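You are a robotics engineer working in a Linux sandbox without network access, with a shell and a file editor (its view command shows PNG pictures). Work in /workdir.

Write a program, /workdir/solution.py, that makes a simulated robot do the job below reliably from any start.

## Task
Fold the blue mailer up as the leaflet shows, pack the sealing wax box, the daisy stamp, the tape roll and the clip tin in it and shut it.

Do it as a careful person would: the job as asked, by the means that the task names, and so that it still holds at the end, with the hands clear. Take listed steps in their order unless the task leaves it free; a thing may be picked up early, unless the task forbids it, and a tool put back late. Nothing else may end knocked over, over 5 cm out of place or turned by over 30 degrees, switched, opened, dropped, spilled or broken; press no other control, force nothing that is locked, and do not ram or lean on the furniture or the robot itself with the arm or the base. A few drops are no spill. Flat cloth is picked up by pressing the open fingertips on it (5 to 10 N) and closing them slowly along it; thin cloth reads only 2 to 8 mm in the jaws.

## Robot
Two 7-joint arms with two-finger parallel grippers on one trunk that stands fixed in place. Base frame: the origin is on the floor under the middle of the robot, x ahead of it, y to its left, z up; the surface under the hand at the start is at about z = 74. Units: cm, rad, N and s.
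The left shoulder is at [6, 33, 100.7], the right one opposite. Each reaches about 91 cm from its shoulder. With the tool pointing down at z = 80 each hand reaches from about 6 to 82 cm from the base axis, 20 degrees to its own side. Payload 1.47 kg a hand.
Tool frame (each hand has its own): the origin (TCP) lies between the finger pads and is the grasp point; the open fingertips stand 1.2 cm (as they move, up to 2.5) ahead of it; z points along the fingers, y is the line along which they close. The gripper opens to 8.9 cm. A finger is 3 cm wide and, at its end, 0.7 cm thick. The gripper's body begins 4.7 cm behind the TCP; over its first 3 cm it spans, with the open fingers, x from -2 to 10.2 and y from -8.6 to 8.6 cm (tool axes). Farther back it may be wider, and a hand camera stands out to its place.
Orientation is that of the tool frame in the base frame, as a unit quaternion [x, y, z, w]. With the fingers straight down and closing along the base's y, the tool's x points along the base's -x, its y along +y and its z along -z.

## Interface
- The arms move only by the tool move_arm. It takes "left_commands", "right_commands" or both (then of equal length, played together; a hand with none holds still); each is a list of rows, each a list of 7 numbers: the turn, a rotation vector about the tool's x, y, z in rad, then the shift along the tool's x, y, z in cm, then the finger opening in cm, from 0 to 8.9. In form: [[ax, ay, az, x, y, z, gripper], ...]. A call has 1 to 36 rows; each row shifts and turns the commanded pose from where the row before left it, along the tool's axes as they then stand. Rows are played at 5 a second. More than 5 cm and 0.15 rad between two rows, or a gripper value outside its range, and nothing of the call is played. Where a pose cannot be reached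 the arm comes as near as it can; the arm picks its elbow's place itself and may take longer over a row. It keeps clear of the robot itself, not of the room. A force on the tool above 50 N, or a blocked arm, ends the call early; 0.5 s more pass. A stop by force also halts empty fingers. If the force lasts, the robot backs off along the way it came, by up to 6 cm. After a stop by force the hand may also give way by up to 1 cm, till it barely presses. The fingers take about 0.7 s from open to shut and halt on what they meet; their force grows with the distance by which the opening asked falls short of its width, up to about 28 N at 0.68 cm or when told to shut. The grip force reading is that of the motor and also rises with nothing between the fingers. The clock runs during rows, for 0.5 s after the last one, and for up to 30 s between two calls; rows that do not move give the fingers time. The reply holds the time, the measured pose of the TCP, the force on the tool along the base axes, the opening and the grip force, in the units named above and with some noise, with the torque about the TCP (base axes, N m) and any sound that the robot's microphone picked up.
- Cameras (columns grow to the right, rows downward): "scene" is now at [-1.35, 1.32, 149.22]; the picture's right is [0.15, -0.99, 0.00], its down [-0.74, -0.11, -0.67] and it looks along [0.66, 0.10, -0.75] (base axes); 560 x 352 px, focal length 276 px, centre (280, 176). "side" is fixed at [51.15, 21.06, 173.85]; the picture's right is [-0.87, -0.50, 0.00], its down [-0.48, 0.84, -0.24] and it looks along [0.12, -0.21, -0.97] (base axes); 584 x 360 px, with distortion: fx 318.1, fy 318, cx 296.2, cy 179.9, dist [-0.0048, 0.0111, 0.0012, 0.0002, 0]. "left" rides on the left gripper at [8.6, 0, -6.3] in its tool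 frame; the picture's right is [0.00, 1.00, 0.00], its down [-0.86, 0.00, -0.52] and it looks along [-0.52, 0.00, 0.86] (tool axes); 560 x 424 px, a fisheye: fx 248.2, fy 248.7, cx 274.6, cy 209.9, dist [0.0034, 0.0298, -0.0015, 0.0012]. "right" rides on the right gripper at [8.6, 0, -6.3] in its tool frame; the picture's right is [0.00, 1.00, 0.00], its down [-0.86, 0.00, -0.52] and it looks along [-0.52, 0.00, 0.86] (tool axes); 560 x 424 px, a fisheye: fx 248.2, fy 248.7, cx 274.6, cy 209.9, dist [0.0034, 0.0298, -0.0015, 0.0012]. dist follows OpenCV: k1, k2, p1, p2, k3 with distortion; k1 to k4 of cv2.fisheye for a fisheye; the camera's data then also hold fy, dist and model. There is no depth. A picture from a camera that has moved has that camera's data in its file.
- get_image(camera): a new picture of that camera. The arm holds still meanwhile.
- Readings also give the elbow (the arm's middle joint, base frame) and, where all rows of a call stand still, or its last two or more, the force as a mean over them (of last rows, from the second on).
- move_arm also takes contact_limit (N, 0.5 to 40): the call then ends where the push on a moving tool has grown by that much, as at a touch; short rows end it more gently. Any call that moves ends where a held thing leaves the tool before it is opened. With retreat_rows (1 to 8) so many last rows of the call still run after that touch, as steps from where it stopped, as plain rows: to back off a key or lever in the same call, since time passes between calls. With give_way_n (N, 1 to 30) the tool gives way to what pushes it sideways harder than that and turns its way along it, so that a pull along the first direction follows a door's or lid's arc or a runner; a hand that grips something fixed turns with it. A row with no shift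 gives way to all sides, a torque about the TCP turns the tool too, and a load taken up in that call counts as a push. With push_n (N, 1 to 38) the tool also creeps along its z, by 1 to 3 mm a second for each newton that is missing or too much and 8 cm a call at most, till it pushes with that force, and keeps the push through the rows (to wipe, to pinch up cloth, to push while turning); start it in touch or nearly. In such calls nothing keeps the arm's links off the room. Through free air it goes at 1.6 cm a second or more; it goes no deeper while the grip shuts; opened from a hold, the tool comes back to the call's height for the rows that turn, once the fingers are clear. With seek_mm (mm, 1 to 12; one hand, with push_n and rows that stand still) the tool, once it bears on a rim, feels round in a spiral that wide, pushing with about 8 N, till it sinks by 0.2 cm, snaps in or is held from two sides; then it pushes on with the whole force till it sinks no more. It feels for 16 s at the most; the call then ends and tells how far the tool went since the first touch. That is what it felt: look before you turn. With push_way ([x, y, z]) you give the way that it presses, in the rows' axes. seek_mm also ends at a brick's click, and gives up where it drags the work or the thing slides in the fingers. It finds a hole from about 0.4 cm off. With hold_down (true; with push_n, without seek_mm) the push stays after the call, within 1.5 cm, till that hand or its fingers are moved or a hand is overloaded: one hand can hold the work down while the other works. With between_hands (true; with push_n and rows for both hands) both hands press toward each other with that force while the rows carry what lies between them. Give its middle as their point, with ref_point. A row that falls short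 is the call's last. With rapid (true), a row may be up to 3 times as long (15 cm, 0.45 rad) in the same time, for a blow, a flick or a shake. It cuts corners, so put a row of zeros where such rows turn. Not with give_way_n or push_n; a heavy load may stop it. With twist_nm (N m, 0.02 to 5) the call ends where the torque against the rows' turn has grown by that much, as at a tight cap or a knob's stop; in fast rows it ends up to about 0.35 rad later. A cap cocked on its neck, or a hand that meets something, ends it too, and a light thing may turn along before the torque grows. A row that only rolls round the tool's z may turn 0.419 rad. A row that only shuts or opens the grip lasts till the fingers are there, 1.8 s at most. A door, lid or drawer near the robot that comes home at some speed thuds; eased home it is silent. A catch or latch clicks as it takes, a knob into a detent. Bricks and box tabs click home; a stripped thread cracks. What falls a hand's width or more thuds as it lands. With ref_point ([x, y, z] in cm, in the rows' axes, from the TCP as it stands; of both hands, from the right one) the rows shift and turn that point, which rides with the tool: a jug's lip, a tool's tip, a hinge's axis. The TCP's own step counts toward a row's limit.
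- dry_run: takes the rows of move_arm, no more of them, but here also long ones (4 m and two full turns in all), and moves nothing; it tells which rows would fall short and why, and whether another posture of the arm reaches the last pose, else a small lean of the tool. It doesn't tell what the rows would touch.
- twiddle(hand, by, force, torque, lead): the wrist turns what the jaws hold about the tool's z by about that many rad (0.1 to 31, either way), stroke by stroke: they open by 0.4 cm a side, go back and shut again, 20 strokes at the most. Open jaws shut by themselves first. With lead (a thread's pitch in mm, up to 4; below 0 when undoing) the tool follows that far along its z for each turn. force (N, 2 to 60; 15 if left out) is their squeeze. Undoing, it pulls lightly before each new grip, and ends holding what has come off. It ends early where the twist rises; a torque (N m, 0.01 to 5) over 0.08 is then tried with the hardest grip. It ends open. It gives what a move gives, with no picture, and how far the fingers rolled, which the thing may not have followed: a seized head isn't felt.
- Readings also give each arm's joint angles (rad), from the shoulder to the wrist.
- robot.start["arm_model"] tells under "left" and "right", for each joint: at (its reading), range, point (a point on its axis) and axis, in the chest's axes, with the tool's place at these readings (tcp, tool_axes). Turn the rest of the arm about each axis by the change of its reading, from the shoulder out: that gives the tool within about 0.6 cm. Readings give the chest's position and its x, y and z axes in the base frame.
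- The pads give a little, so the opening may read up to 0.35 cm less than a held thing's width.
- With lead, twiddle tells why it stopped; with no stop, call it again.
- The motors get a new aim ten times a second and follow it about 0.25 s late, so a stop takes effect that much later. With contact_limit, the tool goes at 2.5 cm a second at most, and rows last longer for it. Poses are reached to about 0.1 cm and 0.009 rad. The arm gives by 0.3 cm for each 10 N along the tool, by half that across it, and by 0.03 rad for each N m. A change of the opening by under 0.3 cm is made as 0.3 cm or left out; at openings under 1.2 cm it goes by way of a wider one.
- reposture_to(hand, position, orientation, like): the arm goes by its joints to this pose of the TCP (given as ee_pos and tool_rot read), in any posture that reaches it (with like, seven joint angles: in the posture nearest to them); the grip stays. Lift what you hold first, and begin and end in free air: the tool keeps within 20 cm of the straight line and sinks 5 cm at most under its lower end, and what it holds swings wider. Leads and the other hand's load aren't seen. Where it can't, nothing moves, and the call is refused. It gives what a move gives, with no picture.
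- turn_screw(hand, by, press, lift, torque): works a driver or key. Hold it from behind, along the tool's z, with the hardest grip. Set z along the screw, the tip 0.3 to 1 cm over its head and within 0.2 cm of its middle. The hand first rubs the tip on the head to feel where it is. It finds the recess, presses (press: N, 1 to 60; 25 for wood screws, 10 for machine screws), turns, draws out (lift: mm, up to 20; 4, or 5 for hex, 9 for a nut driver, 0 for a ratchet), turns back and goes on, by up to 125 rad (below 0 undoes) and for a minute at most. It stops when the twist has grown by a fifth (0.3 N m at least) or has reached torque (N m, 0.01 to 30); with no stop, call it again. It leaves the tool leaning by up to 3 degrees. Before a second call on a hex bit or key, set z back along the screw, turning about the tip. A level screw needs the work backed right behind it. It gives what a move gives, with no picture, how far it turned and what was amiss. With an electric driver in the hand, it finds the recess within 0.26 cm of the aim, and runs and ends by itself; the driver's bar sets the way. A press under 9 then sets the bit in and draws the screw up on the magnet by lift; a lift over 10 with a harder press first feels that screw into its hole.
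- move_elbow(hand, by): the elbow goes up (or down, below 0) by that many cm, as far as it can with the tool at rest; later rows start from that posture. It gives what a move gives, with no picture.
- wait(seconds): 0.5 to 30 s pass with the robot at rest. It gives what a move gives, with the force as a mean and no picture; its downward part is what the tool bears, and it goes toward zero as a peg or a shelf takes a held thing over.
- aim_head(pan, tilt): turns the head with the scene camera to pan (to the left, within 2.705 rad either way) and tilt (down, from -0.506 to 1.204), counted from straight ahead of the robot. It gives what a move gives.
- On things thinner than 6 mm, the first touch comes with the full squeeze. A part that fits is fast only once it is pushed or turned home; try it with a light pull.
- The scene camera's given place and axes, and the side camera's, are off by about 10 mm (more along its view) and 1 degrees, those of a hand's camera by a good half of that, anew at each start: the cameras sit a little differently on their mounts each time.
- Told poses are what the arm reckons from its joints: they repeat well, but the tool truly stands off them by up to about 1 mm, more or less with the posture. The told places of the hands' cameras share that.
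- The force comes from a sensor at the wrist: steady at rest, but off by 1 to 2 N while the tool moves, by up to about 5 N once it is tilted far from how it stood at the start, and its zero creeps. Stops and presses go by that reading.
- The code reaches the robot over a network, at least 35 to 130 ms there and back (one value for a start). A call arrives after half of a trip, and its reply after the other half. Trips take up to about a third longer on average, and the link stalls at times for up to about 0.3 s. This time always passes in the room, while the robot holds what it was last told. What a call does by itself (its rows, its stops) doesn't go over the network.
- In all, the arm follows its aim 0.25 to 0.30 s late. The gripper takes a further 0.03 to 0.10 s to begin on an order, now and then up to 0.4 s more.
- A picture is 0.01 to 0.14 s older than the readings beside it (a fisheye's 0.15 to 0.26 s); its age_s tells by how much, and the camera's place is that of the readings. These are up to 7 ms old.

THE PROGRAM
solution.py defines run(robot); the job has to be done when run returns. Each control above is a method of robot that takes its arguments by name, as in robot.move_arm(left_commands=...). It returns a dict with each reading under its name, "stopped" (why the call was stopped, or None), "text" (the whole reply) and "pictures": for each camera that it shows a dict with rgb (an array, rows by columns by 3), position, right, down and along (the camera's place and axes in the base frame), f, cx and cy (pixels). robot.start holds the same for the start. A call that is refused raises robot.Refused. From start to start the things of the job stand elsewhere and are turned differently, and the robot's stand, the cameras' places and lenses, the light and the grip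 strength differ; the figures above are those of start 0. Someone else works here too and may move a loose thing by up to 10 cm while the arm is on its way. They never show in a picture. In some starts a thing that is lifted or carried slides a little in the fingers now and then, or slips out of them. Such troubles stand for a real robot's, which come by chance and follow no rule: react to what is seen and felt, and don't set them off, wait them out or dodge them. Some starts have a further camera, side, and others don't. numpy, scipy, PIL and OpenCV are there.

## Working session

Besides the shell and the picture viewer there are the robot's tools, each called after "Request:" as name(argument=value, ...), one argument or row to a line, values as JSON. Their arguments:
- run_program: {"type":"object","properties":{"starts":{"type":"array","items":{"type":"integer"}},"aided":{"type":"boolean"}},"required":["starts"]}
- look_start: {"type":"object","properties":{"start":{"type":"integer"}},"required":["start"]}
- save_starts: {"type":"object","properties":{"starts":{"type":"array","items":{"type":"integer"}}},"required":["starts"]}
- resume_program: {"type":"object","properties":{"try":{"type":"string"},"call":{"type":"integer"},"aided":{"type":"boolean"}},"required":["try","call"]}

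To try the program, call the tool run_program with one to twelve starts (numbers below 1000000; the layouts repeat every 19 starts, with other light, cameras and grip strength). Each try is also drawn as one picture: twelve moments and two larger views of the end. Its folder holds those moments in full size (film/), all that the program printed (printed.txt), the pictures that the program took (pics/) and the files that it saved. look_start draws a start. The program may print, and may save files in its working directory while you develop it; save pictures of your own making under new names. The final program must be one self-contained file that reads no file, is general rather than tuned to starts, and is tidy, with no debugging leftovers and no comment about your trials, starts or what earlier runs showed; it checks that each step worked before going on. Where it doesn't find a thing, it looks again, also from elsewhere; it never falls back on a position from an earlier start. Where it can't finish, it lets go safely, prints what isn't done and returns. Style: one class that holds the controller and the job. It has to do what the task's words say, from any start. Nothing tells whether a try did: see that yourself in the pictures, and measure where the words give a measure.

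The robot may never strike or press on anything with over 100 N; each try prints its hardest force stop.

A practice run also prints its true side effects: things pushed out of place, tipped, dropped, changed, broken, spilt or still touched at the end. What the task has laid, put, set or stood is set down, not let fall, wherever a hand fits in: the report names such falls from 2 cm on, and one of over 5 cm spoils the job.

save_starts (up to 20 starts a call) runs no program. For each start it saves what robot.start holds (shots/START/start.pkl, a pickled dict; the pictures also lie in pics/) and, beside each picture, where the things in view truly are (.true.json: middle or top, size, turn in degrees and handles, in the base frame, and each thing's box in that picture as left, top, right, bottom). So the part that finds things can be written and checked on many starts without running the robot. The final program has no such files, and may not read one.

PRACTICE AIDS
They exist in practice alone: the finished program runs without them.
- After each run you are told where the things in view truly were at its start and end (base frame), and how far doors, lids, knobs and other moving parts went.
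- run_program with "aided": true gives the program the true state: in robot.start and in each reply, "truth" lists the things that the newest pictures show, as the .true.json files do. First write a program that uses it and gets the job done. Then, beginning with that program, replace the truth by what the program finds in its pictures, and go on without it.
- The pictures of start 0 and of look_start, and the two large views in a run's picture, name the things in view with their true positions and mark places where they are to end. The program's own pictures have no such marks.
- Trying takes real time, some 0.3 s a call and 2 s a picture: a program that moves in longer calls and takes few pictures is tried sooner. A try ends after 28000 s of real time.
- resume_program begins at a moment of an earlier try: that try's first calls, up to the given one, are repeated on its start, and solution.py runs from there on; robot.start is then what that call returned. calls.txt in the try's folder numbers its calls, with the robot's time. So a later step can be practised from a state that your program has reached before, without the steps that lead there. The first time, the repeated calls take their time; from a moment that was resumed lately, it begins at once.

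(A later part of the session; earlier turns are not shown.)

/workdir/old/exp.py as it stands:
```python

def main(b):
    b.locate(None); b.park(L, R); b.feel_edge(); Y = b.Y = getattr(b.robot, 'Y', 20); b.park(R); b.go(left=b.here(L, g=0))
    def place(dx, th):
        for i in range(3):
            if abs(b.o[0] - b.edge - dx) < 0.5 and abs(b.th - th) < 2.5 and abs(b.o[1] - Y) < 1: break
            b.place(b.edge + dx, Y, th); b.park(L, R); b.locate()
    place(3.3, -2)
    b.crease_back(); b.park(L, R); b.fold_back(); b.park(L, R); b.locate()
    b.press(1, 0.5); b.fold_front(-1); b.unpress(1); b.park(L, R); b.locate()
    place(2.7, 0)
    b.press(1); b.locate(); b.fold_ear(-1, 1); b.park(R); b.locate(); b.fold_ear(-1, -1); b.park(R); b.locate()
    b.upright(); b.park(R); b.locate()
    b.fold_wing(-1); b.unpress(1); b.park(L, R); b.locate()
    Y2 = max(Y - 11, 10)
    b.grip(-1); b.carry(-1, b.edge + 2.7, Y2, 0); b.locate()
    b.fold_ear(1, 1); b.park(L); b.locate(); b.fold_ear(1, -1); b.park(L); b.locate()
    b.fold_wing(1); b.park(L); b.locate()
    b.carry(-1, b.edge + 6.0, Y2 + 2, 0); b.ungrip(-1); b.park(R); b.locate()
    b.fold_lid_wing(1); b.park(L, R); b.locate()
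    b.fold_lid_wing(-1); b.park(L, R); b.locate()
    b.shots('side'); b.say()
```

```bash
cd /workdir && cat d_steps.py && cat exp.py && cat dev.py
```

```text
    # ---- Folding

    def feel_edge(self):
        """Finds the table's front edge by running a finger against it."""
        x, attitude = self.origin[0] - 19, lean(0, 0, 90)
        low = self.table - 1.5 + fingertip(0)
        self.move(RIGHT, [(np.array([x, -12, z]), attitude, 0) for z in (90, low)])
        reply = self.move(RIGHT, [self.here(RIGHT, (16, 0, 0))], step=0.5, contact_limit=4)
        self.edge = reply['right_ee_pos'][0] + 1.1
        self.move(RIGHT, [self.here(RIGHT, (-2, 0, 0)), self.here(RIGHT, (-2, 0, 18))])
        self.rest(RIGHT)

    def slide(self, x, y, heading):
        """Drags the blank over the table with a fingertip on each of its side wings."""
        def fingers(z):
            leans = {1: lean(-60, 12, -90), -1: lean(70, 35, 90)}
            return {HAND[s]: self.touch((0, 14 * s, z), self.frame.T @ a - (0, 0, self.heading)) for s, a in leans.items()}

        def path(stages):
            return {hand: [stage[hand] for stage in stages] for hand in (LEFT, RIGHT)}

        start = np.array([*self.origin[:2], self.heading])
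        way = ((x, y, heading) - start) * 1.22
        above, down, drag = [fingers(14), fingers(0.8)], [fingers(-0.3)] * 2, []
        count = int(np.ceil(max(np.linalg.norm(way[:2]) / 0.8, abs(way[2]) / 3)))
        for t in np.arange(1, count + 1) / count:
            self.set_frame((start + way * t)[:2], start[2] + way[2] * t)
            drag.append(fingers(-0.3))
        leave = [fingers(1.5), fingers(12)]
        for hand, whole in path(above + drag + leave).items():
            self.ready(hand, whole)
        self.move_both(path(above))
        self.move_both(path(down), step=0.4)
        self.move_both(path(drag + leave))
        self.rest(LEFT, RIGHT)

    def crease_back(self):
        """Pins the back wall down and tips the floor up against it, which leaves the back crease half set."""
        def pin(u, z):
            return self.touch((u, 3, z), lean(180, 20, 0))

        def hook(u, z, v=-3.5):
            return self.touch((u, v, z), lean(25, 35), AHEAD)

        def lift(a):
            return self.touch((5.6 - 15 * cos(a), -3.5, 15 * sin(a)), lean(25, np.interp(a, (0, 90), (35, 55))), (1, 0, 0.3))

        unpin = [pin(9.7, 2), pin(9.7, 10), pin(4.2, 18)]
        arc = [lift(a) for a in (*np.linspace(-5, 95, 15), *np.linspace(95, 20, 8))] + [hook(-16, 3), hook(-16, 14, -13.5)]
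        self.ready(LEFT, [pin(9.2, 9), *unpin])
        self.ready(RIGHT, [hook(-15, 8), hook(-14, -1.8), *arc])
        self.move_both({LEFT: [pin(9.2, 0.8)], RIGHT: [hook(-14, -1.8)]})
        self.move_both({LEFT: [pin(9.2, -0.5)] * 2, RIGHT: [hook(-9.8, -1.8)] * 2}, step=1.5)
        self.move(RIGHT, arc)
        self.move(LEFT, unpin)
        self.rest(LEFT, RIGHT)

    def behind(self, angle, radius=None, v=None):
        """The right fingertips against the outside of the back wall or lid, which stand at `angle`."""
        if radius is None:
            knots = (28, 45, 62, 77, 88, 98, 115, 135, 165)
            radius = np.interp(angle, knots, (12, 11.5, 10.5, 8.7, 7, 5.5, 5.1, 5, 5))
            v = np.interp(angle, knots, (-10.4, -10.4, -10.2, -9.2, -7.6, -6.8, -6.5, -6, -5.5))
        azimuth = np.interp(angle, (45, 85), (85, 105)) - self.heading
        attitude = lean(azimuth, np.interp(angle, (90, 150), (70, 45)), azimuth - 90)
        return self.touch((5.6 + radius * cos(angle), v, radius * sin(angle)), attitude, (-sin(angle), 0, cos(angle)))

    def fold_back(self, raised=38):
        """Presses the raised floor down, which lifts the lid, then pushes the back wall over from behind."""
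        def pin(a, off):
            place = (5.6 - 7.1 * cos(a) + off * sin(a), -5, 7.1 * sin(a) + off * cos(a))
            return self.touch(place, lean(0, 52 - a, -90), (-sin(a), 0, -cos(a)))

        def shifted(waypoint, shift):
            return waypoint[0] + shift, *waypoint[1:]

        down = [pin(a, 0.3) for a in np.linspace(raised, 3, 9)] + [pin(0, 0), shifted(pin(0, -0.4), (-0.3, 0, 0))]
        beside, away = self.behind(28, 12, -19), self.behind(65, 7, -20)
        over = [self.behind(a) for a in np.linspace(28, 166, 29)]
        back = [self.behind(a, 5, -7) for a in np.linspace(150, 70, 7)] + [away]
        self.ready(LEFT, [pin(raised, 12), pin(raised, 2), *down, pin(0, 12)])
        self.ready(RIGHT, [shifted(beside, (-8, -6, 16)), beside, *over, *back, shifted(away, (-8, -6, 14))])
        self.move_both({LEFT: [pin(raised, 2)], RIGHT: [shifted(beside, (0, 0, 6))]})
        self.move(LEFT, down)
        self.move(RIGHT, [beside, over[0]], step=2.5)
        self.move(RIGHT, over[1:])
        self.call('wait', seconds=5)
        self.move(RIGHT, back)
        self.move_both({LEFT: [pin(0, 1.5), pin(0, 12)], RIGHT: [shifted(away, (0, 0, 2)), shifted(away, (-8, -6, 14))]})
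        self.angles.update(back=85, lid=-10)
        self.rest(LEFT, RIGHT)

    def pin_floor(self, u):
        """The left hand presses the floor on to the table; returns the way out again."""
        def pin(z, back=0):
            return self.touch((u - back, 4.5, z), lean(-90, 20, 90))

        above = [pin(16, 4), pin(7, 1), pin(0.8)]
        self.ready(LEFT, above + above[::-1])
        self.move(LEFT, above)
        self.move(LEFT, [pin(0.1), pin(-0.6, 0.45), pin(-0.6, 0.45)], step=0.7)
        return [pin(2), pin(8, 1), pin(18, 4)]

    def before(self, angle):
        """The right fingertips against the outside of the front wall, which stands at `angle`."""
        attitude = lean(20, np.interp(angle, (120, 160), (35, 20)))
        return self.touch((-5.6 - 4.4 * cos(angle), -4.5, 4.4 * sin(angle)), attitude, AHEAD)

    def fold_front(self):
        """Hooks the front wall where it overhangs the table and folds it over."""
        def free(u, v, z):
            return self.touch((u, v, z), lean(20, 35), AHEAD)

        under = [free(-15, -7.5, 8), free(-14, -4.5, -1.8), free(-9.9, -4.5, -1.8)]
        over = [self.before(a) for a in np.linspace(-20, 168, 21)]
        back = [self.before(a) for a in np.linspace(150, 70, 7)] + [free(-11, -5.5, 5), free(-11, -9.5, 12)]
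        self.ready(RIGHT, under + over + back)
        self.move(RIGHT, under + over)
        self.call('wait', seconds=5)
        self.move(RIGHT, back)
        self.angles['front'] = 87
        self.rest(RIGHT)

    def fold_ear(self, s, wall):
        """Folds the ear of the front or back wall on side s (1 left, -1 right) into the box."""
        hand, name, t = HAND[s], f'{HAND[s]} {wall} ear', 1 if wall == 'back' else -1

        def push(angle, off=0, up=0, out=0):
            place, way = on_panel({wall: 84, name: angle}, name, np.interp(angle, (90, 150), (7.8, 6.9)) * t, (12.24 + out) * s)
            attitude = lean(s * np.interp(angle, (0, 50), (-110, -85)), 49, 10 * s) if t > 0 else lean(-62 * s, 26, 0)
            return self.touch(place - off * way + (0, 0, up), attitude, way)

        near = [push(-15, 2, 10, 5), push(-15, 2, 4, 2), push(-15, 1.5)] if t > 0 else [push(0, 2.5, 12), push(-8, 1.5)]
        over = [push(a) for a in np.linspace(-8, 158, 15)]
        back = [push(a) for a in np.linspace(150, 70, 6)] + [push(65, 1, 3, 3), push(65, 1, 16, 3)]
        self.ready(hand, near + over + back)
        self.move(hand, near + over)
        self.call('wait', seconds=3)
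        self.move(hand, back)
        self.angles[name] = 88
        self.rest(hand)

    def square_walls(self):
        """Nudges the front and back walls upright, so that the side wall can be rolled over their ears."""
        free = self.touch((-11, -9.5, 12), lean(20, 35), AHEAD)
        place, attitude, gap = aside = self.behind(62, 7, -20)
        high = place + (-8, -6, 14), attitude, gap
        for near, push in (([free, self.before(58), self.before(75)], [self.before(85), self.before(94)]),
                           ([high, aside, self.behind(62, 6, -7.5), self.behind(75, 6, -7.5)],
                            [self.behind(85, 5.5, -7.3), self.behind(92, 5.2, -7)])):
            self.ready(RIGHT, near + push + near[::-1])
            self.move(RIGHT, near)
            self.move(RIGHT, push, step=0.3)
            self.move(RIGHT, near[::-1])
            self.rest(RIGHT)

    def overhang(self, s):
        """How far the side wall s sticks out over the table's edge where it is hooked."""
        return self.edge - (self.origin + self.frame @ (-5.55, 13 * s, 0))[0]

    def jaw(self, s, u, out, z, gap, roll=0, tilt=25, finger=1):
        """The tip of the outer (1) or inner (-1) finger `out` cm outside the crease of the side wall s."""
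        attitude = attitude_of(turn('y', -tilt) @ turn('x', -s * roll) @ FLIP)
        return self.at((u, s * (9.08 + out), z), attitude, gap, (0, -finger * s * gap / 2, 0))

    def palm(self, s, z, gap):
        """The fingers astride the side wall s, leaning so far that the palm reaches its top."""
        return self.jaw(s, 2.6, gap / 2 - 0.24, z, gap, tilt=45)

    def rolling(self, s):
        """The path on which the inner finger curls the inner wall over while the outer one backs the wall."""
        return [self.jaw(s, -1.4, -1.6, 9, 4.5, 40, finger=-1), self.jaw(s, -0.2, 0.45, 5.3, 4.5, 40),
                self.jaw(s, -0.2, 0.45, 5, 4.5, 18), self.jaw(s, -0.2, 0.4, 4.2, 4), self.jaw(s, -0.2, 0.35, 3, 2.9),
                self.jaw(s, -0.2, 0.35, 2.2, 2.7)]

    def ready_for_side(self, s, start):
        self.ready(HAND[s], start + self.rolling(s) + [self.palm(s, 1.4, 0.6), *self.leave_side(s)])

    def raise_right_side(self):
        """Hooks the right side wall where it overhangs the table and stands it up."""
        def hook(a, u=-4.4, radius=4.0):
            return self.at((u, -9.08 - radius * cos(a) - sin(max(a, 0)), radius * sin(a)), lean(0, 35), 0, (1.5, 0, 0))

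        under = [hook(50, -7.5, 12), hook(20, -7.5, 6), hook(-28, -7, 4.6)]
        up = [hook(a) for a in np.linspace(-20, 88, 14)]
        behind = [self.jaw(-1, -5.4, 1, 8.6, 0, 0, 35), self.jaw(-1, -5, 0.3, 9.3, 0, 40, 32)]
        self.ready_for_side(-1, under + up + behind)
        self.move(RIGHT, under)
        if self.move(RIGHT, [hook(-28, -4.4, 4.6)], step=0.7, contact_limit=6)['stopped']:
            raise Unfinished('the finger did not get under the side wall')
        self.move(RIGHT, up)
        self.move(RIGHT, behind, step=1.0)

    def raise_left_side(self):
        """The right hand tips the box by its wall; the left finger gets under the far wing and stands it up."""
        def finger(out, z):
            return self.jaw(1, -1.4, out, z, 0, 40)

        def tipped(angle):
            place, attitude, gap = self.jaw(-1, -0.2, -0.24, 2.6, 0)
            edge, roll = self.origin + self.frame @ (0, -9.2, 0), self.frame @ turn('x', angle) @ self.frame.T
            return edge + roll @ (place - edge), attitude_of(roll @ tool_axes(attitude)), gap

        up = [finger(r * cos(a), r * sin(a)) for a, r in zip(np.linspace(24, 91, 12), np.linspace(10.3, 9.3, 12))]
        self.ready_for_side(1, [finger(13.5, 9), finger(13.5, 1.4), finger(9.9, 1.4)] + up)
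        self.move_both({LEFT: [finger(13.5, 1.4)], RIGHT: [tipped(10)]}, step=2, swing=0.04)
        self.move(LEFT, [finger(9.9, 1.4)], step=1.0)
        self.move_both({LEFT: [finger(9.7, 3.2), up[0]], RIGHT: [tipped(9), tipped(0)]}, step=1.0, swing=0.04)
        self.move(LEFT, up)

    def roll_over(self, s):
        """Rolls the inner wall over the ears and presses its tabs into their slots until they click."""
        hand = HAND[s]
        self.move(hand, self.rolling(s), step=0.8)
        self.move(hand, [self.jaw(s, -0.2, 0.3, z, gap) for z, gap in ((2.45, 2.2), (2.7, 1.75), (3, 1.3), (3, 1.3))])
        for depth in (1.4, 1.1, 0.9):
            self.move(hand, [self.palm(s, 2.9, 1.3)] * 2 + [self.palm(s, 2.9, 0.6)] * 4, step=1.0)
            heard = self.move(hand, [self.palm(s, depth, 0.6)] * 3, step=0.3)['text']
            heard += self.move(hand, [self.palm(s, depth, 1.3)] * 4 + [self.palm(s, 2.9, 1.3)])['text']
            if 'click' in heard:
                self.angles.update({f'{hand} {name}': 90 for name in ('wall', 'wall top', 'inner wall')})
                return
        raise Unfinished(f'the {hand} wall did not click home')

    def grip_side(self, s):
        """Shuts the fingers, which stand astride the finished side wall s."""
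        self.move(HAND[s], [self.jaw(s, -0.2, 0.5, 2.6, 1.5)] * 2 + [self.jaw(s, -0.2, -0.24, 2.6, 0)] * 4, step=1.5)

    def leave_side(self, s):
        return [self.jaw(s, -0.2, 1, 2.8, 2.5)] * 3 + [self.jaw(s, -0.2, 1, 9, 2.5), self.jaw(s, -0.5, 2, 15, 2.5)]

    def carry(self, s, x, y, heading):
        """Slides the box by its gripped side wall."""
        self.set_frame((x, y), heading)
        self.move(HAND[s], [self.jaw(s, -0.2, -0.24, 2.6, 0)], step=1.0, swing=0.05)

    def release_side(self, s):
        self.move(HAND[s], self.leave_side(s))
        self.rest(HAND[s])

    def fold_lid_wing(self, s):
        """Folds the lid's wing on side s while the other hand holds the lid by its top."""
        hand, other, name = HAND[s], HAND[-s], HAND[s] + ' lid wing'
        stand = {'back': 88, 'lid': -8}

        def grip(up, gap):
            place = on_panel(stand, 'lid', 20.8, -3.8 * s)[0] + (0.1 * up, -0.3 * s * up, up)
            return self.at(place, attitude_of(turn('y', 4) @ tool_axes(lean(90 * s, 35, -90 * s)), -90 * s), gap)

        def push(angle, off=0, up=0, out=0):
            place, way = on_panel({**stand, name: angle}, name, 17.3, (11.4 + out) * s)
            attitude = lean(s * np.interp(angle, (0, 50, 150), (-105, -88, -70)), 42, 10 * s)
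            return self.touch(place - off * way + (0, 0, up), attitude, way)

        near = [push(0, 2.5, 10, 3), push(0, 1.5)]
        over = [push(a) for a in np.linspace(0, 162, 15)]
        back = [push(a) for a in np.linspace(150, 70, 6)] + [push(65, 2, 3, 3), push(65, 2, 12, 3)]
        self.ready(other, [grip(11, 0), grip(0, 0), grip(10, 0)])
        self.move(other, [grip(10, 6)] * 3 + [grip(0, 6)] + [grip(0, 0)] * 5)
        self.ready(hand, near + over + back)
        self.move(hand, near + over)
        self.call('wait', seconds=5)
        self.move(hand, back)
        self.move(other, [grip(0, 4)] * 3 + [grip(10, 4)])
        self.angles[name] = 88
        self.rest(LEFT, RIGHT)

def main(b):
    b.locate(None); b.move_both({h: [b.here(h, gap=0)] for h in (L, R)}); b.rest(L, R); b.feel_edge(); Y = vars(b.robot).get('Y', 20); b.left_bound = max(Y + 45, 55); log('edge', b.edge)
    def place(dx, th):
        for i in range(3):
            if abs(b.origin[0] - b.edge - dx) < 0.5 and abs(b.heading - th) < 2.5 and abs(b.origin[1] - Y) < 1: break
            b.slide(b.edge + dx, Y, th); b.locate()
    def pull(least, aim):
        for i in range(3):
            log('overhang', b.overhang(-1))
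            if b.overhang(-1) > least: break
            b.move(L, [b.here(L, (1.1 * (b.overhang(-1) - aim), 0, 0))], step=0.3); b.locate()
    place(3.3, -5)
    b.crease_back(); b.fold_back(); b.locate()
    out = b.pin_floor(1.6); b.fold_front(); b.locate()
    b.fold_ear(-1, 'back'); b.locate(); b.fold_ear(-1, 'front'); b.locate()
    pull(2.8, 3.2)
    b.square_walls(); b.locate()
    pull(2.1, 2.6)
    b.raise_right_side(); b.roll_over(-1); b.grip_side(-1); b.move(L, [b.here(L, d) for d in ((0, 0, 2.5), (-1, 0, 9), (-4, 0, 19))]); b.rest(L); b.locate()
    Y2 = Y - 11
    b.carry(-1, max(52, b.edge + 2.5), Y2, 0); b.locate()
    b.fold_ear(1, 'back'); b.locate(); b.fold_ear(1, 'front'); b.locate()
    b.carry(-1, max(b.edge + 6.2, 56), Y2, 0); b.locate()
    b.raise_left_side(); b.roll_over(1); b.release_side(1); b.locate()
    b.carry(-1, max(b.edge + 4.5, 54), Y2, 0); b.release_side(-1); b.locate()
    b.fold_lid_wing(1); b.locate()
    b.fold_lid_wing(-1); b.locate()
    b.pic('side'); b.say()


import sys, pickle, time
np.set_printoptions(precision=2, suppress=True, linewidth=200)
L, R = LEFT, RIGHT
LOG = open('log.txt', 'w')
def log(*a): print(*a, file=LOG, flush=True)
fmt = lambda v: '[' + ' '.join(f'{x:.1f}' for x in v) + ']'
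class Dev(MailerJob):
    def __init__(self, robot):
        self.n = 0; self.T = {}; self.old = {}
        self.resumed = 'arm_model' not in robot.start or robot.start['clock'] > 1
        if 'arm_model' not in robot.start: robot.start['arm_model'] = ARM_MODEL
        super().__init__(robot); self.keep(robot.start)
    def keep(self, r):
        for t in r.get('truth', []) or []: self.T[t['name']] = t
    def who(self):
        f = sys._getframe(2)
        while f.f_code.co_name in ('move', 'move_both', 'reposture', 'ready', 'rest', 'call', 'pic'): f = f.f_back
        return f.f_code.co_name
    def tip(self, h):
        M = Rotation.from_quat(self.reading[h + '_tool_rot']).as_matrix()
        p = np.array(self.reading[h + '_ee_pos']) + M[:, 2] * fingertip(self.reading[h + '_finger_gap'])
        return self.frame.T @ (p - self.origin)
    def call(self, name, **kw):
        try: r = super().call(name, **kw)
        except self.robot.Refused as e:
            log('REFUSED', name, str(e)[:200]); raise
        self.n += 1; self.keep(r)
        if name == 'reposture_to':
            h = kw['hand']; d = np.abs(np.array(r[h + '_joint angles']) - kw['like']).max()
            if list(kw['like']) != list(REST[h][2]): log(f"#{self.n} {self.who()} ready {h[0]} {fmt(kw['like'])} off {d:.1f} cost {fmt(self.plan_note)}", r['stopped'] or '')
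            elif d > .3 or r['stopped']: log(f'#{self.n} rest {h} off {d:.1f}', r['stopped'])
        if name in ('move_arm', 'wait'):
            self.say(self.who() if name == 'move_arm' else 'wait', [h for h in (L, R) if h + '_commands' in kw])
            extra = [l for l in r['text'].split('\n') if not l.startswith(('clock', 'left_', 'right_', 'chest', 'head pan', 'hardest', 'stops so', 'truth')) and 'joints allow' not in l]
            if extra: log('   !!', ' / '.join(extra)[:260], [fmt(r[h + '_joint angles']) for h in (L, R) if 'short' in r['text']])
        return r
    def say(self, tag='', hands=(L, R)):
        r = self.reading
        s = ' '.join(f"{h[0].upper()}{fmt(self.tip(h))} F{fmt(self.frame.T @ np.array(r[h + '_wrist_force']))}" + (f" g{r[h + '_finger_gap']}" if r[h + '_finger_gap'] > .05 else '') for h in hands)
        now = {t['name'][12:]: t['now'] for t in r.get('truth', []) if 'now' in t}
        ch = {k: v for k, v in now.items() if abs(v - self.old.get(k, 0)) > 1.4}; self.old.update(ch)
        ang = ', '.join(f"{k} {v:.0f}" for k, v in ch.items()).replace('left ', 'L').replace('right ', 'R').replace(' wall', '')
        m = [t for t in r.get('truth', []) if t['name'] == 'blue mailer']
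        ms = f"{fmt(self.frame.T @ (np.array(m[0]['centre']) - self.origin))} y{(m[0]['yaw'] + 90 - self.heading + 180) % 360 - 180:.0f} t{m[0]['tilt']}" if m else ''
        log(f"#{self.n} {tag}: {s} | {ms} {ang}")
    def pic(self, *cams):
        for c in cams: r = self.call('get_image', camera=c)
        return r
    def locate(self, cam='scene'):
        if cam: self.pic(cam)
        m = self.T['blue mailer']
        self.set_frame(m['centre'], (m['yaw'] + 90 + 90) % 360 - 90)
        log(f'#{self.n} locate', self.origin, self.heading, 'tilt', m['tilt'], 'clock', self.reading['clock'])

def run(robot):
    b = Dev(robot)
    try: main(b)
    except Unfinished as e: log('STOP', e); b.say('STOP'); b.pic('scene', 'side')
```

Request:
run_program(
  starts=[12],
  aided=true,
)

```text
start 12: the program ran to its end; ended at 204 s after 81 calls; force stops 0; side effects: mailer is still touched; mailer right side is still touched; mailer right inner is still touched; picture: runs/037_start12/film.png
truly, at the start (base frame, cm): blue mailer middle [59.0, 17.5, 74.1], turned -72.0 degrees; sealing wax box middle [56.3, -18.9, 75.4], turned 168.0 degrees; blue mailer inside top [59.4, 17.7, 74.2], turned -72.0 degrees; daisy stamp middle [67.8, -12.3, 75.5], turned 75.0 degrees; tape roll middle [66.7, -20.3, 75.4], turned 82.0 degrees; clip tin middle [56.9, -10.9, 75.4], turned 97.0 degrees; gift tray middle [61.3, -15.5, 74.6], turned 82.0 degrees; blue mailer front wall middle [51.0, 14.9, 74.1], turned to 0.0 degrees (shut 90.0, open 0.0); blue mailer left front ear middle [47.6, 25.7, 74.1], turned to -0.0 degrees (shut 90.0, open 0.0); blue mailer right front ear middle [54.6, 4.2, 74.1], turned to -0.0 degrees (shut 90.0, open 0.0); blue mailer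 left outer wall middle [55.3, 28.9, 74.1], turned to -0.0 degrees (shut 90.0, open 0.0); blue mailer right inner wall middle [64.6, 0.4, 74.1], turned to 0.0 degrees (shut 90.0, open 0.0); blue mailer left wall top middle [54.3, 31.8, 74.1], turned to 0.0 degrees (shut 90.0, open 0.0); blue mailer right wall top middle [63.7, 3.3, 74.1], turned to 0.0 degrees (shut 90.0, open 0.0); blue mailer right outer wall middle [62.7, 6.2, 74.1], turned to -0.0 degrees (shut 90.0, open 0.0); blue mailer left inner wall middle [53.4, 34.7, 74.1], turned to 0.0 degrees (shut 90.0, open 0.0)
truly, at the end (base frame, cm): blue mailer middle [48.8, 20.5, 74.1], turned -78.0 degrees; sealing wax box middle [56.3, -18.9, 75.4], turned 168.0 degrees; blue mailer inside top [49.2, 20.6, 74.2], turned -78.0 degrees; daisy stamp middle [67.8, -12.3, 75.5], turned 75.0 degrees; tape roll middle [66.7, -20.3, 75.4], turned 82.0 degrees; clip tin middle [56.9, -10.9, 75.4], turned 97.0 degrees; blue mailer right inner wall middle [50.3, 13.2, 77.7], turned to 107.2 degrees (shut 90.0, open 0.0); blue mailer right wall top middle [50.6, 11.8, 80.0], turned to 44.7 degrees (shut 90.0, open 0.0); blue mailer right front ear middle [47.6, 11.3, 76.7], turned to 91.1 degrees (shut 90.0, open 0.0); blue mailer right outer wall middle [50.7, 11.6, 77.0], turned to 90.2 degrees (shut 90.0, open 0.0); blue mailer right back ear middle [54.3, 12.7, 77.2], turned to 91.3 degrees (shut 90.0, open 0.0); blue mailer back wall middle [54.8, 21.8, 76.9], turned to 78.7 degrees (shut 90.0, open 0.0); blue mailer front wall middle [43.4, 19.3, 76.9], turned to 91.4 degrees (shut 90.0, open 0.0); blue mailer left outer wall middle [46.3, 32.2, 74.1], turned to 0.0 degrees (shut 90.0, open 0.0); blue mailer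 left back ear middle [53.1, 32.9, 76.6], turned to -15.1 degrees (shut 90.0, open 0.0); blue mailer left front ear middle [39.8, 29.7, 76.8], turned to -34.9 degrees (shut 90.0, open 0.0)
truly, parts that move: blue mailer front wall turns from 90 (shut) to 0 (open) degrees: 0 at the start, 0 to 159.5 on the way, 91.4 at the end; blue mailer left front ear turns from 90 (shut) to 0 (open) degrees: -0 at the start, -66.1 to -0 on the way, -34.9 at the end; blue mailer right front ear turns from 90 (shut) to 0 (open) degrees: -0 at the start, -66.1 to 159.5 on the way, 91.1 at the end; blue mailer left outer wall turns from 90 (shut) to 0 (open) degrees: -0 at the start, -0 to 0.5 on the way, 0 at the end; blue mailer right inner wall turns from 90 (shut) to 0 (open) degrees: 0 at the start, 0 to 107.2 on the way, 107.2 at the end; blue mailer left wall top turns from 90 (shut) to 0 (open) degrees: 0 at the start, 0 to 0.2 on the way, 0.2 at the end; blue mailer right wall top turns from 90 (shut) to 0 (open) degrees: 0 at the start, 0 to 44.7 on the way, 44.7 at the end; blue mailer right outer wall turns from 90 (shut) to 0 (open) degrees: -0 at the start, -0 to 90.4 on the way, 90.2 at the end
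```

```bash
cd /workdir && ./lg | cut -c1-220 | tail -62
```

```text
#17 crease_back ready r [0.9 0.4 0.3 2.1 -1.2 0.5 1.8] off 0.0 cost [0.0 0.0 0.0 0.0 0.0 0.0 0.0 0.4 0.3] 
#18 crease_back: L[7.9 2.9 1.3] F[0.5 -0.2 1.1] R[-15.3 -3.6 -2.6] F[-0.4 0.7 0.1] | [0.0 0.0 0.1] y0 t0 
#19 crease_back: L[8.1 2.9 0.7] F[-2.5 1.0 12.6] R[-11.1 -3.6 -2.6] F[-2.4 0.1 -0.2] | [0.2 -0.1 0.2] y0 t1 
#20 crease_back: R[-17.3 -13.7 13.1] F[-0.0 0.8 0.3] | [1.4 -0.2 3.4] y1 t36 back 36
#21 crease_back: L[2.9 2.9 18.3] F[0.5 0.0 0.7] | [1.4 -0.2 3.4] y1 t36 
#24 fold_back ready l [-0.7 0.4 1.1 2.0 -0.6 0.8 -0.8] off 0.0 cost [0.0 0.0 0.1 0.0 0.0 0.0 0.0 0.3 0.9] 
#25 fold_back ready r [-0.3 0.4 0.5 1.9 1.3 1.1 -0.7] off 0.0 cost [0.0 0.0 0.0 0.0 0.0 0.0 0.0 0.3 0.3] 
#26 fold_back: L[1.7 -5.0 6.1] F[0.1 0.2 -0.2] R[17.6 -19.2 11.3] F[-1.6 1.5 0.3] | [1.4 -0.2 3.4] y1 t36 
#27 fold_back: L[-1.1 -5.0 0.8] F[-0.0 2.8 15.7] | [0.3 -0.3 0.1] y1 t0 back 34
#28 fold_back: R[17.7 -10.7 5.2] F[-1.6 1.4 0.6] | [0.3 -0.3 0.1] y1 t0 back 35
#29 fold_back: R[2.8 -5.2 2.8] F[3.5 -5.4 17.8] | [-0.0 0.1 0.1] y4 t0 Rback ear -25, lid -27, back 151
#30 wait:  | [-0.0 0.1 0.1] y4 t0 
#31 fold_back: R[10.0 -20.0 5.9] F[-1.4 1.5 0.6] | [-0.1 -0.0 0.1] y4 t0 back 85, Rback ear -11, lid -11
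#32 fold_back: L[-1.2 -5.0 12.3] F[0.1 0.5 -1.6] R[2.3 -26.5 19.9] F[-1.3 1.5 0.5] | [-0.1 -0.0 0.1] y4 t0 
#35 locate [51.  20.1 74. ] 1.0 tilt 0 clock 95.8
#36 pin_floor ready l [-0.1 -0.1 0.2 2.3 0.4 1.0 1.4] off 0.0 cost [0.0 0.0 0.0 0.0 0.0 0.0 0.0 0.2 0.2] 
#37 pin_floor: L[1.6 3.2 1.3] F[0.6 0.7 -0.1] | [0.1 -0.0 0.1] y-1 t0 back 82, Lback ear -15
#38 pin_floor: L[1.6 3.2 0.7] F[1.6 0.7 11.7] | [0.1 -0.0 0.1] y-1 t0 
#39 fold_front ready r [1.0 0.2 0.1 2.3 -1.3 0.4 1.9] off 0.0 cost [0.0 0.0 0.0 0.0 0.0 0.0 0.0 0.4 0.4] 
#40 fold_front: R[-2.8 -4.5 1.6] F[-8.0 -5.9 16.4] | [0.4 0.1 0.1] y1 t0 front 153, Rfront ear -29, Lfront ear -29
#41 wait:  | [0.4 0.1 0.1] y1 t0 Rfront ear -66, front 160, Lfront ear -66
#42 fold_front: R[-12.3 -9.5 11.2] F[-0.3 0.4 -0.1] | [0.4 0.1 0.1] y1 t0 front 92, Lfront ear -35, Rfront ear -35
#44 locate [51.4 20.2 74. ] 2.0 tilt 0 clock 123.0
#45 fold_ear ready r [0.3 0.9 -0.0 1.1 0.9 1.3 0.1] off 0.0 cost [0.0 0.0 0.0 0.0 0.0 0.0 0.0 0.2 0.2] 
#46 fold_ear: R[2.9 -5.7 1.5] F[-1.4 1.0 0.6] | [0.0 0.0 0.1] y0 t0 Rback ear 158, back 78
#47 wait:  | [0.0 0.0 0.1] y0 t0 
#48 fold_ear: R[1.9 -13.1 18.4] F[-1.0 1.5 0.2] | [0.0 0.0 0.1] y0 t0 Rback ear 90
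#50 locate [51.4 20.2 74. ] 2.0 tilt 0 clock 138.9
#51 fold_ear ready r [0.4 0.1 0.5 2.3 0.3 0.3 0.5] off 0.0 cost [0.0 0.0 0.0 0.0 0.0 0.0 0.0 0.2 0.1] 
#52 fold_ear: R[-2.9 -6.2 1.6] F[-0.1 0.6 0.5] | [0.0 0.1 0.1] y0 t0 Rfront ear 159, front 84
#53 wait:  | [0.0 0.1 0.1] y0 t0 
#54 fold_ear: R[-1.9 -12.8 18.2] F[-0.5 0.8 0.0] | [0.0 0.1 0.1] y0 t0 Rfront ear 91
#56 locate [51.4 20.3 74. ] 2.0 tilt 0 clock 154.8
overhang 1.4529256328234652
#57 pull: L[-0.5 3.1 0.7] F[4.5 1.0 10.5] | [-1.6 -0.0 0.1] y1 t0 back 76
#58 locate [49.8 20.2 74. ] 3.0 tilt 0 clock 156.9
overhang 2.8220264867296194
#59 square_walls ready r [1.0 0.1 -0.0 2.3 -1.1 0.3 1.6] off 0.0 cost [0.0 0.0 0.0 0.0 0.0 0.0 0.0 0.4 0.4] 
#60 square_walls: R[-8.1 -4.5 3.4] F[-0.4 0.6 0.1] | [-0.1 0.0 0.1] y0 t0 
#61 square_walls: R[-6.9 -4.6 3.5] F[-4.9 -1.0 1.4] | [-0.1 0.0 0.1] y0 t0 front 92
#62 square_walls: R[-12.4 -9.7 11.1] F[-0.3 0.7 -0.1] | [-0.1 0.0 0.1] y0 t0 
#64 square_walls ready r [0.1 0.3 -0.0 2.1 1.3 1.3 -0.8] off 0.0 cost [0.0 0.0 0.0 0.0 0.0 0.0 0.0 0.3 0.3] 
#65 square_walls: R[9.2 -7.8 5.6] F[1.9 -3.9 1.3] | [0.5 0.3 0.1] y6 t0 Rlid wing 13, back 84, lid -14
#66 square_walls: R[8.0 -7.6 5.5] F[5.6 -9.8 5.7] | [0.0 0.5 0.1] y4 t0 Rlid wing 18, lid -17
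#67 square_walls: R[2.0 -25.6 19.8] F[-1.3 2.0 0.5] | [0.3 0.6 0.1] y5 t0 back 79, lid -10
#69 locate [50.1 20.8 74. ] 8.0 tilt 0 clock 182.0
overhang 1.3467374690348635
#70 pull: L[-0.2 2.6 0.7] F[5.6 0.3 11.0] | [-0.9 -0.2 0.1] y1 t0 
#71 locate [49.2 20.5 74. ] 9.0 tilt 0 clock 183.8
overhang 2.0080222447800082
#72 pull: L[0.1 2.8 0.7] F[5.4 0.6 11.5] | [-0.6 0.1 0.1] y0 t0 
#73 locate [48.6 20.5 74. ] 9.0 tilt 0 clock 185.1
overhang 2.6080222447800097
#74 ready_for_side ready r [2.2 0.5 -1.3 2.5 -0.0 0.0 0.9] off 0.0 cost [0.0 0.0 0.5 0.0 0.5 0.0 0.0 0.6 0.2] 
#75 raise_right_side: R[-8.3 -13.1 -3.0] F[-0.1 0.6 -0.2] | [0.0 0.0 0.1] y0 t0 
#76 raise_right_side: R[-5.7 -13.1 -3.0] F[-0.1 0.4 0.1] | [0.0 0.0 0.1] y0 t0 
#77 raise_right_side: R[-5.7 -10.2 3.2] F[-0.5 -0.5 -0.3] | [0.3 -0.0 0.1] y3 t0 Router 90
#78 raise_right_side: R[-5.2 -9.3 9.2] F[-0.8 1.4 0.4] | [0.2 -0.0 0.1] y3 t0 Rinner 3, Rwall top 4
#79 roll_over: R[-0.2 -7.9 2.6] F[-0.5 -0.5 0.3] g2.71 | [0.2 -0.0 0.1] y3 t0 Rinner 107, Rwall top 45, Rback ear 92
   !! stopped in row 18 (right hand): the held thing left the tool; the commanded pose is now the measured one []
STOP an arm was stopped or fell short
#79 STOP: L[0.5 2.8 0.7] F[0.1 0.6 1.5] R[-0.2 -7.9 2.6] F[-0.5 -0.5 0.3] g2.71 | [0.2 -0.0 0.1] y3 t0 
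```

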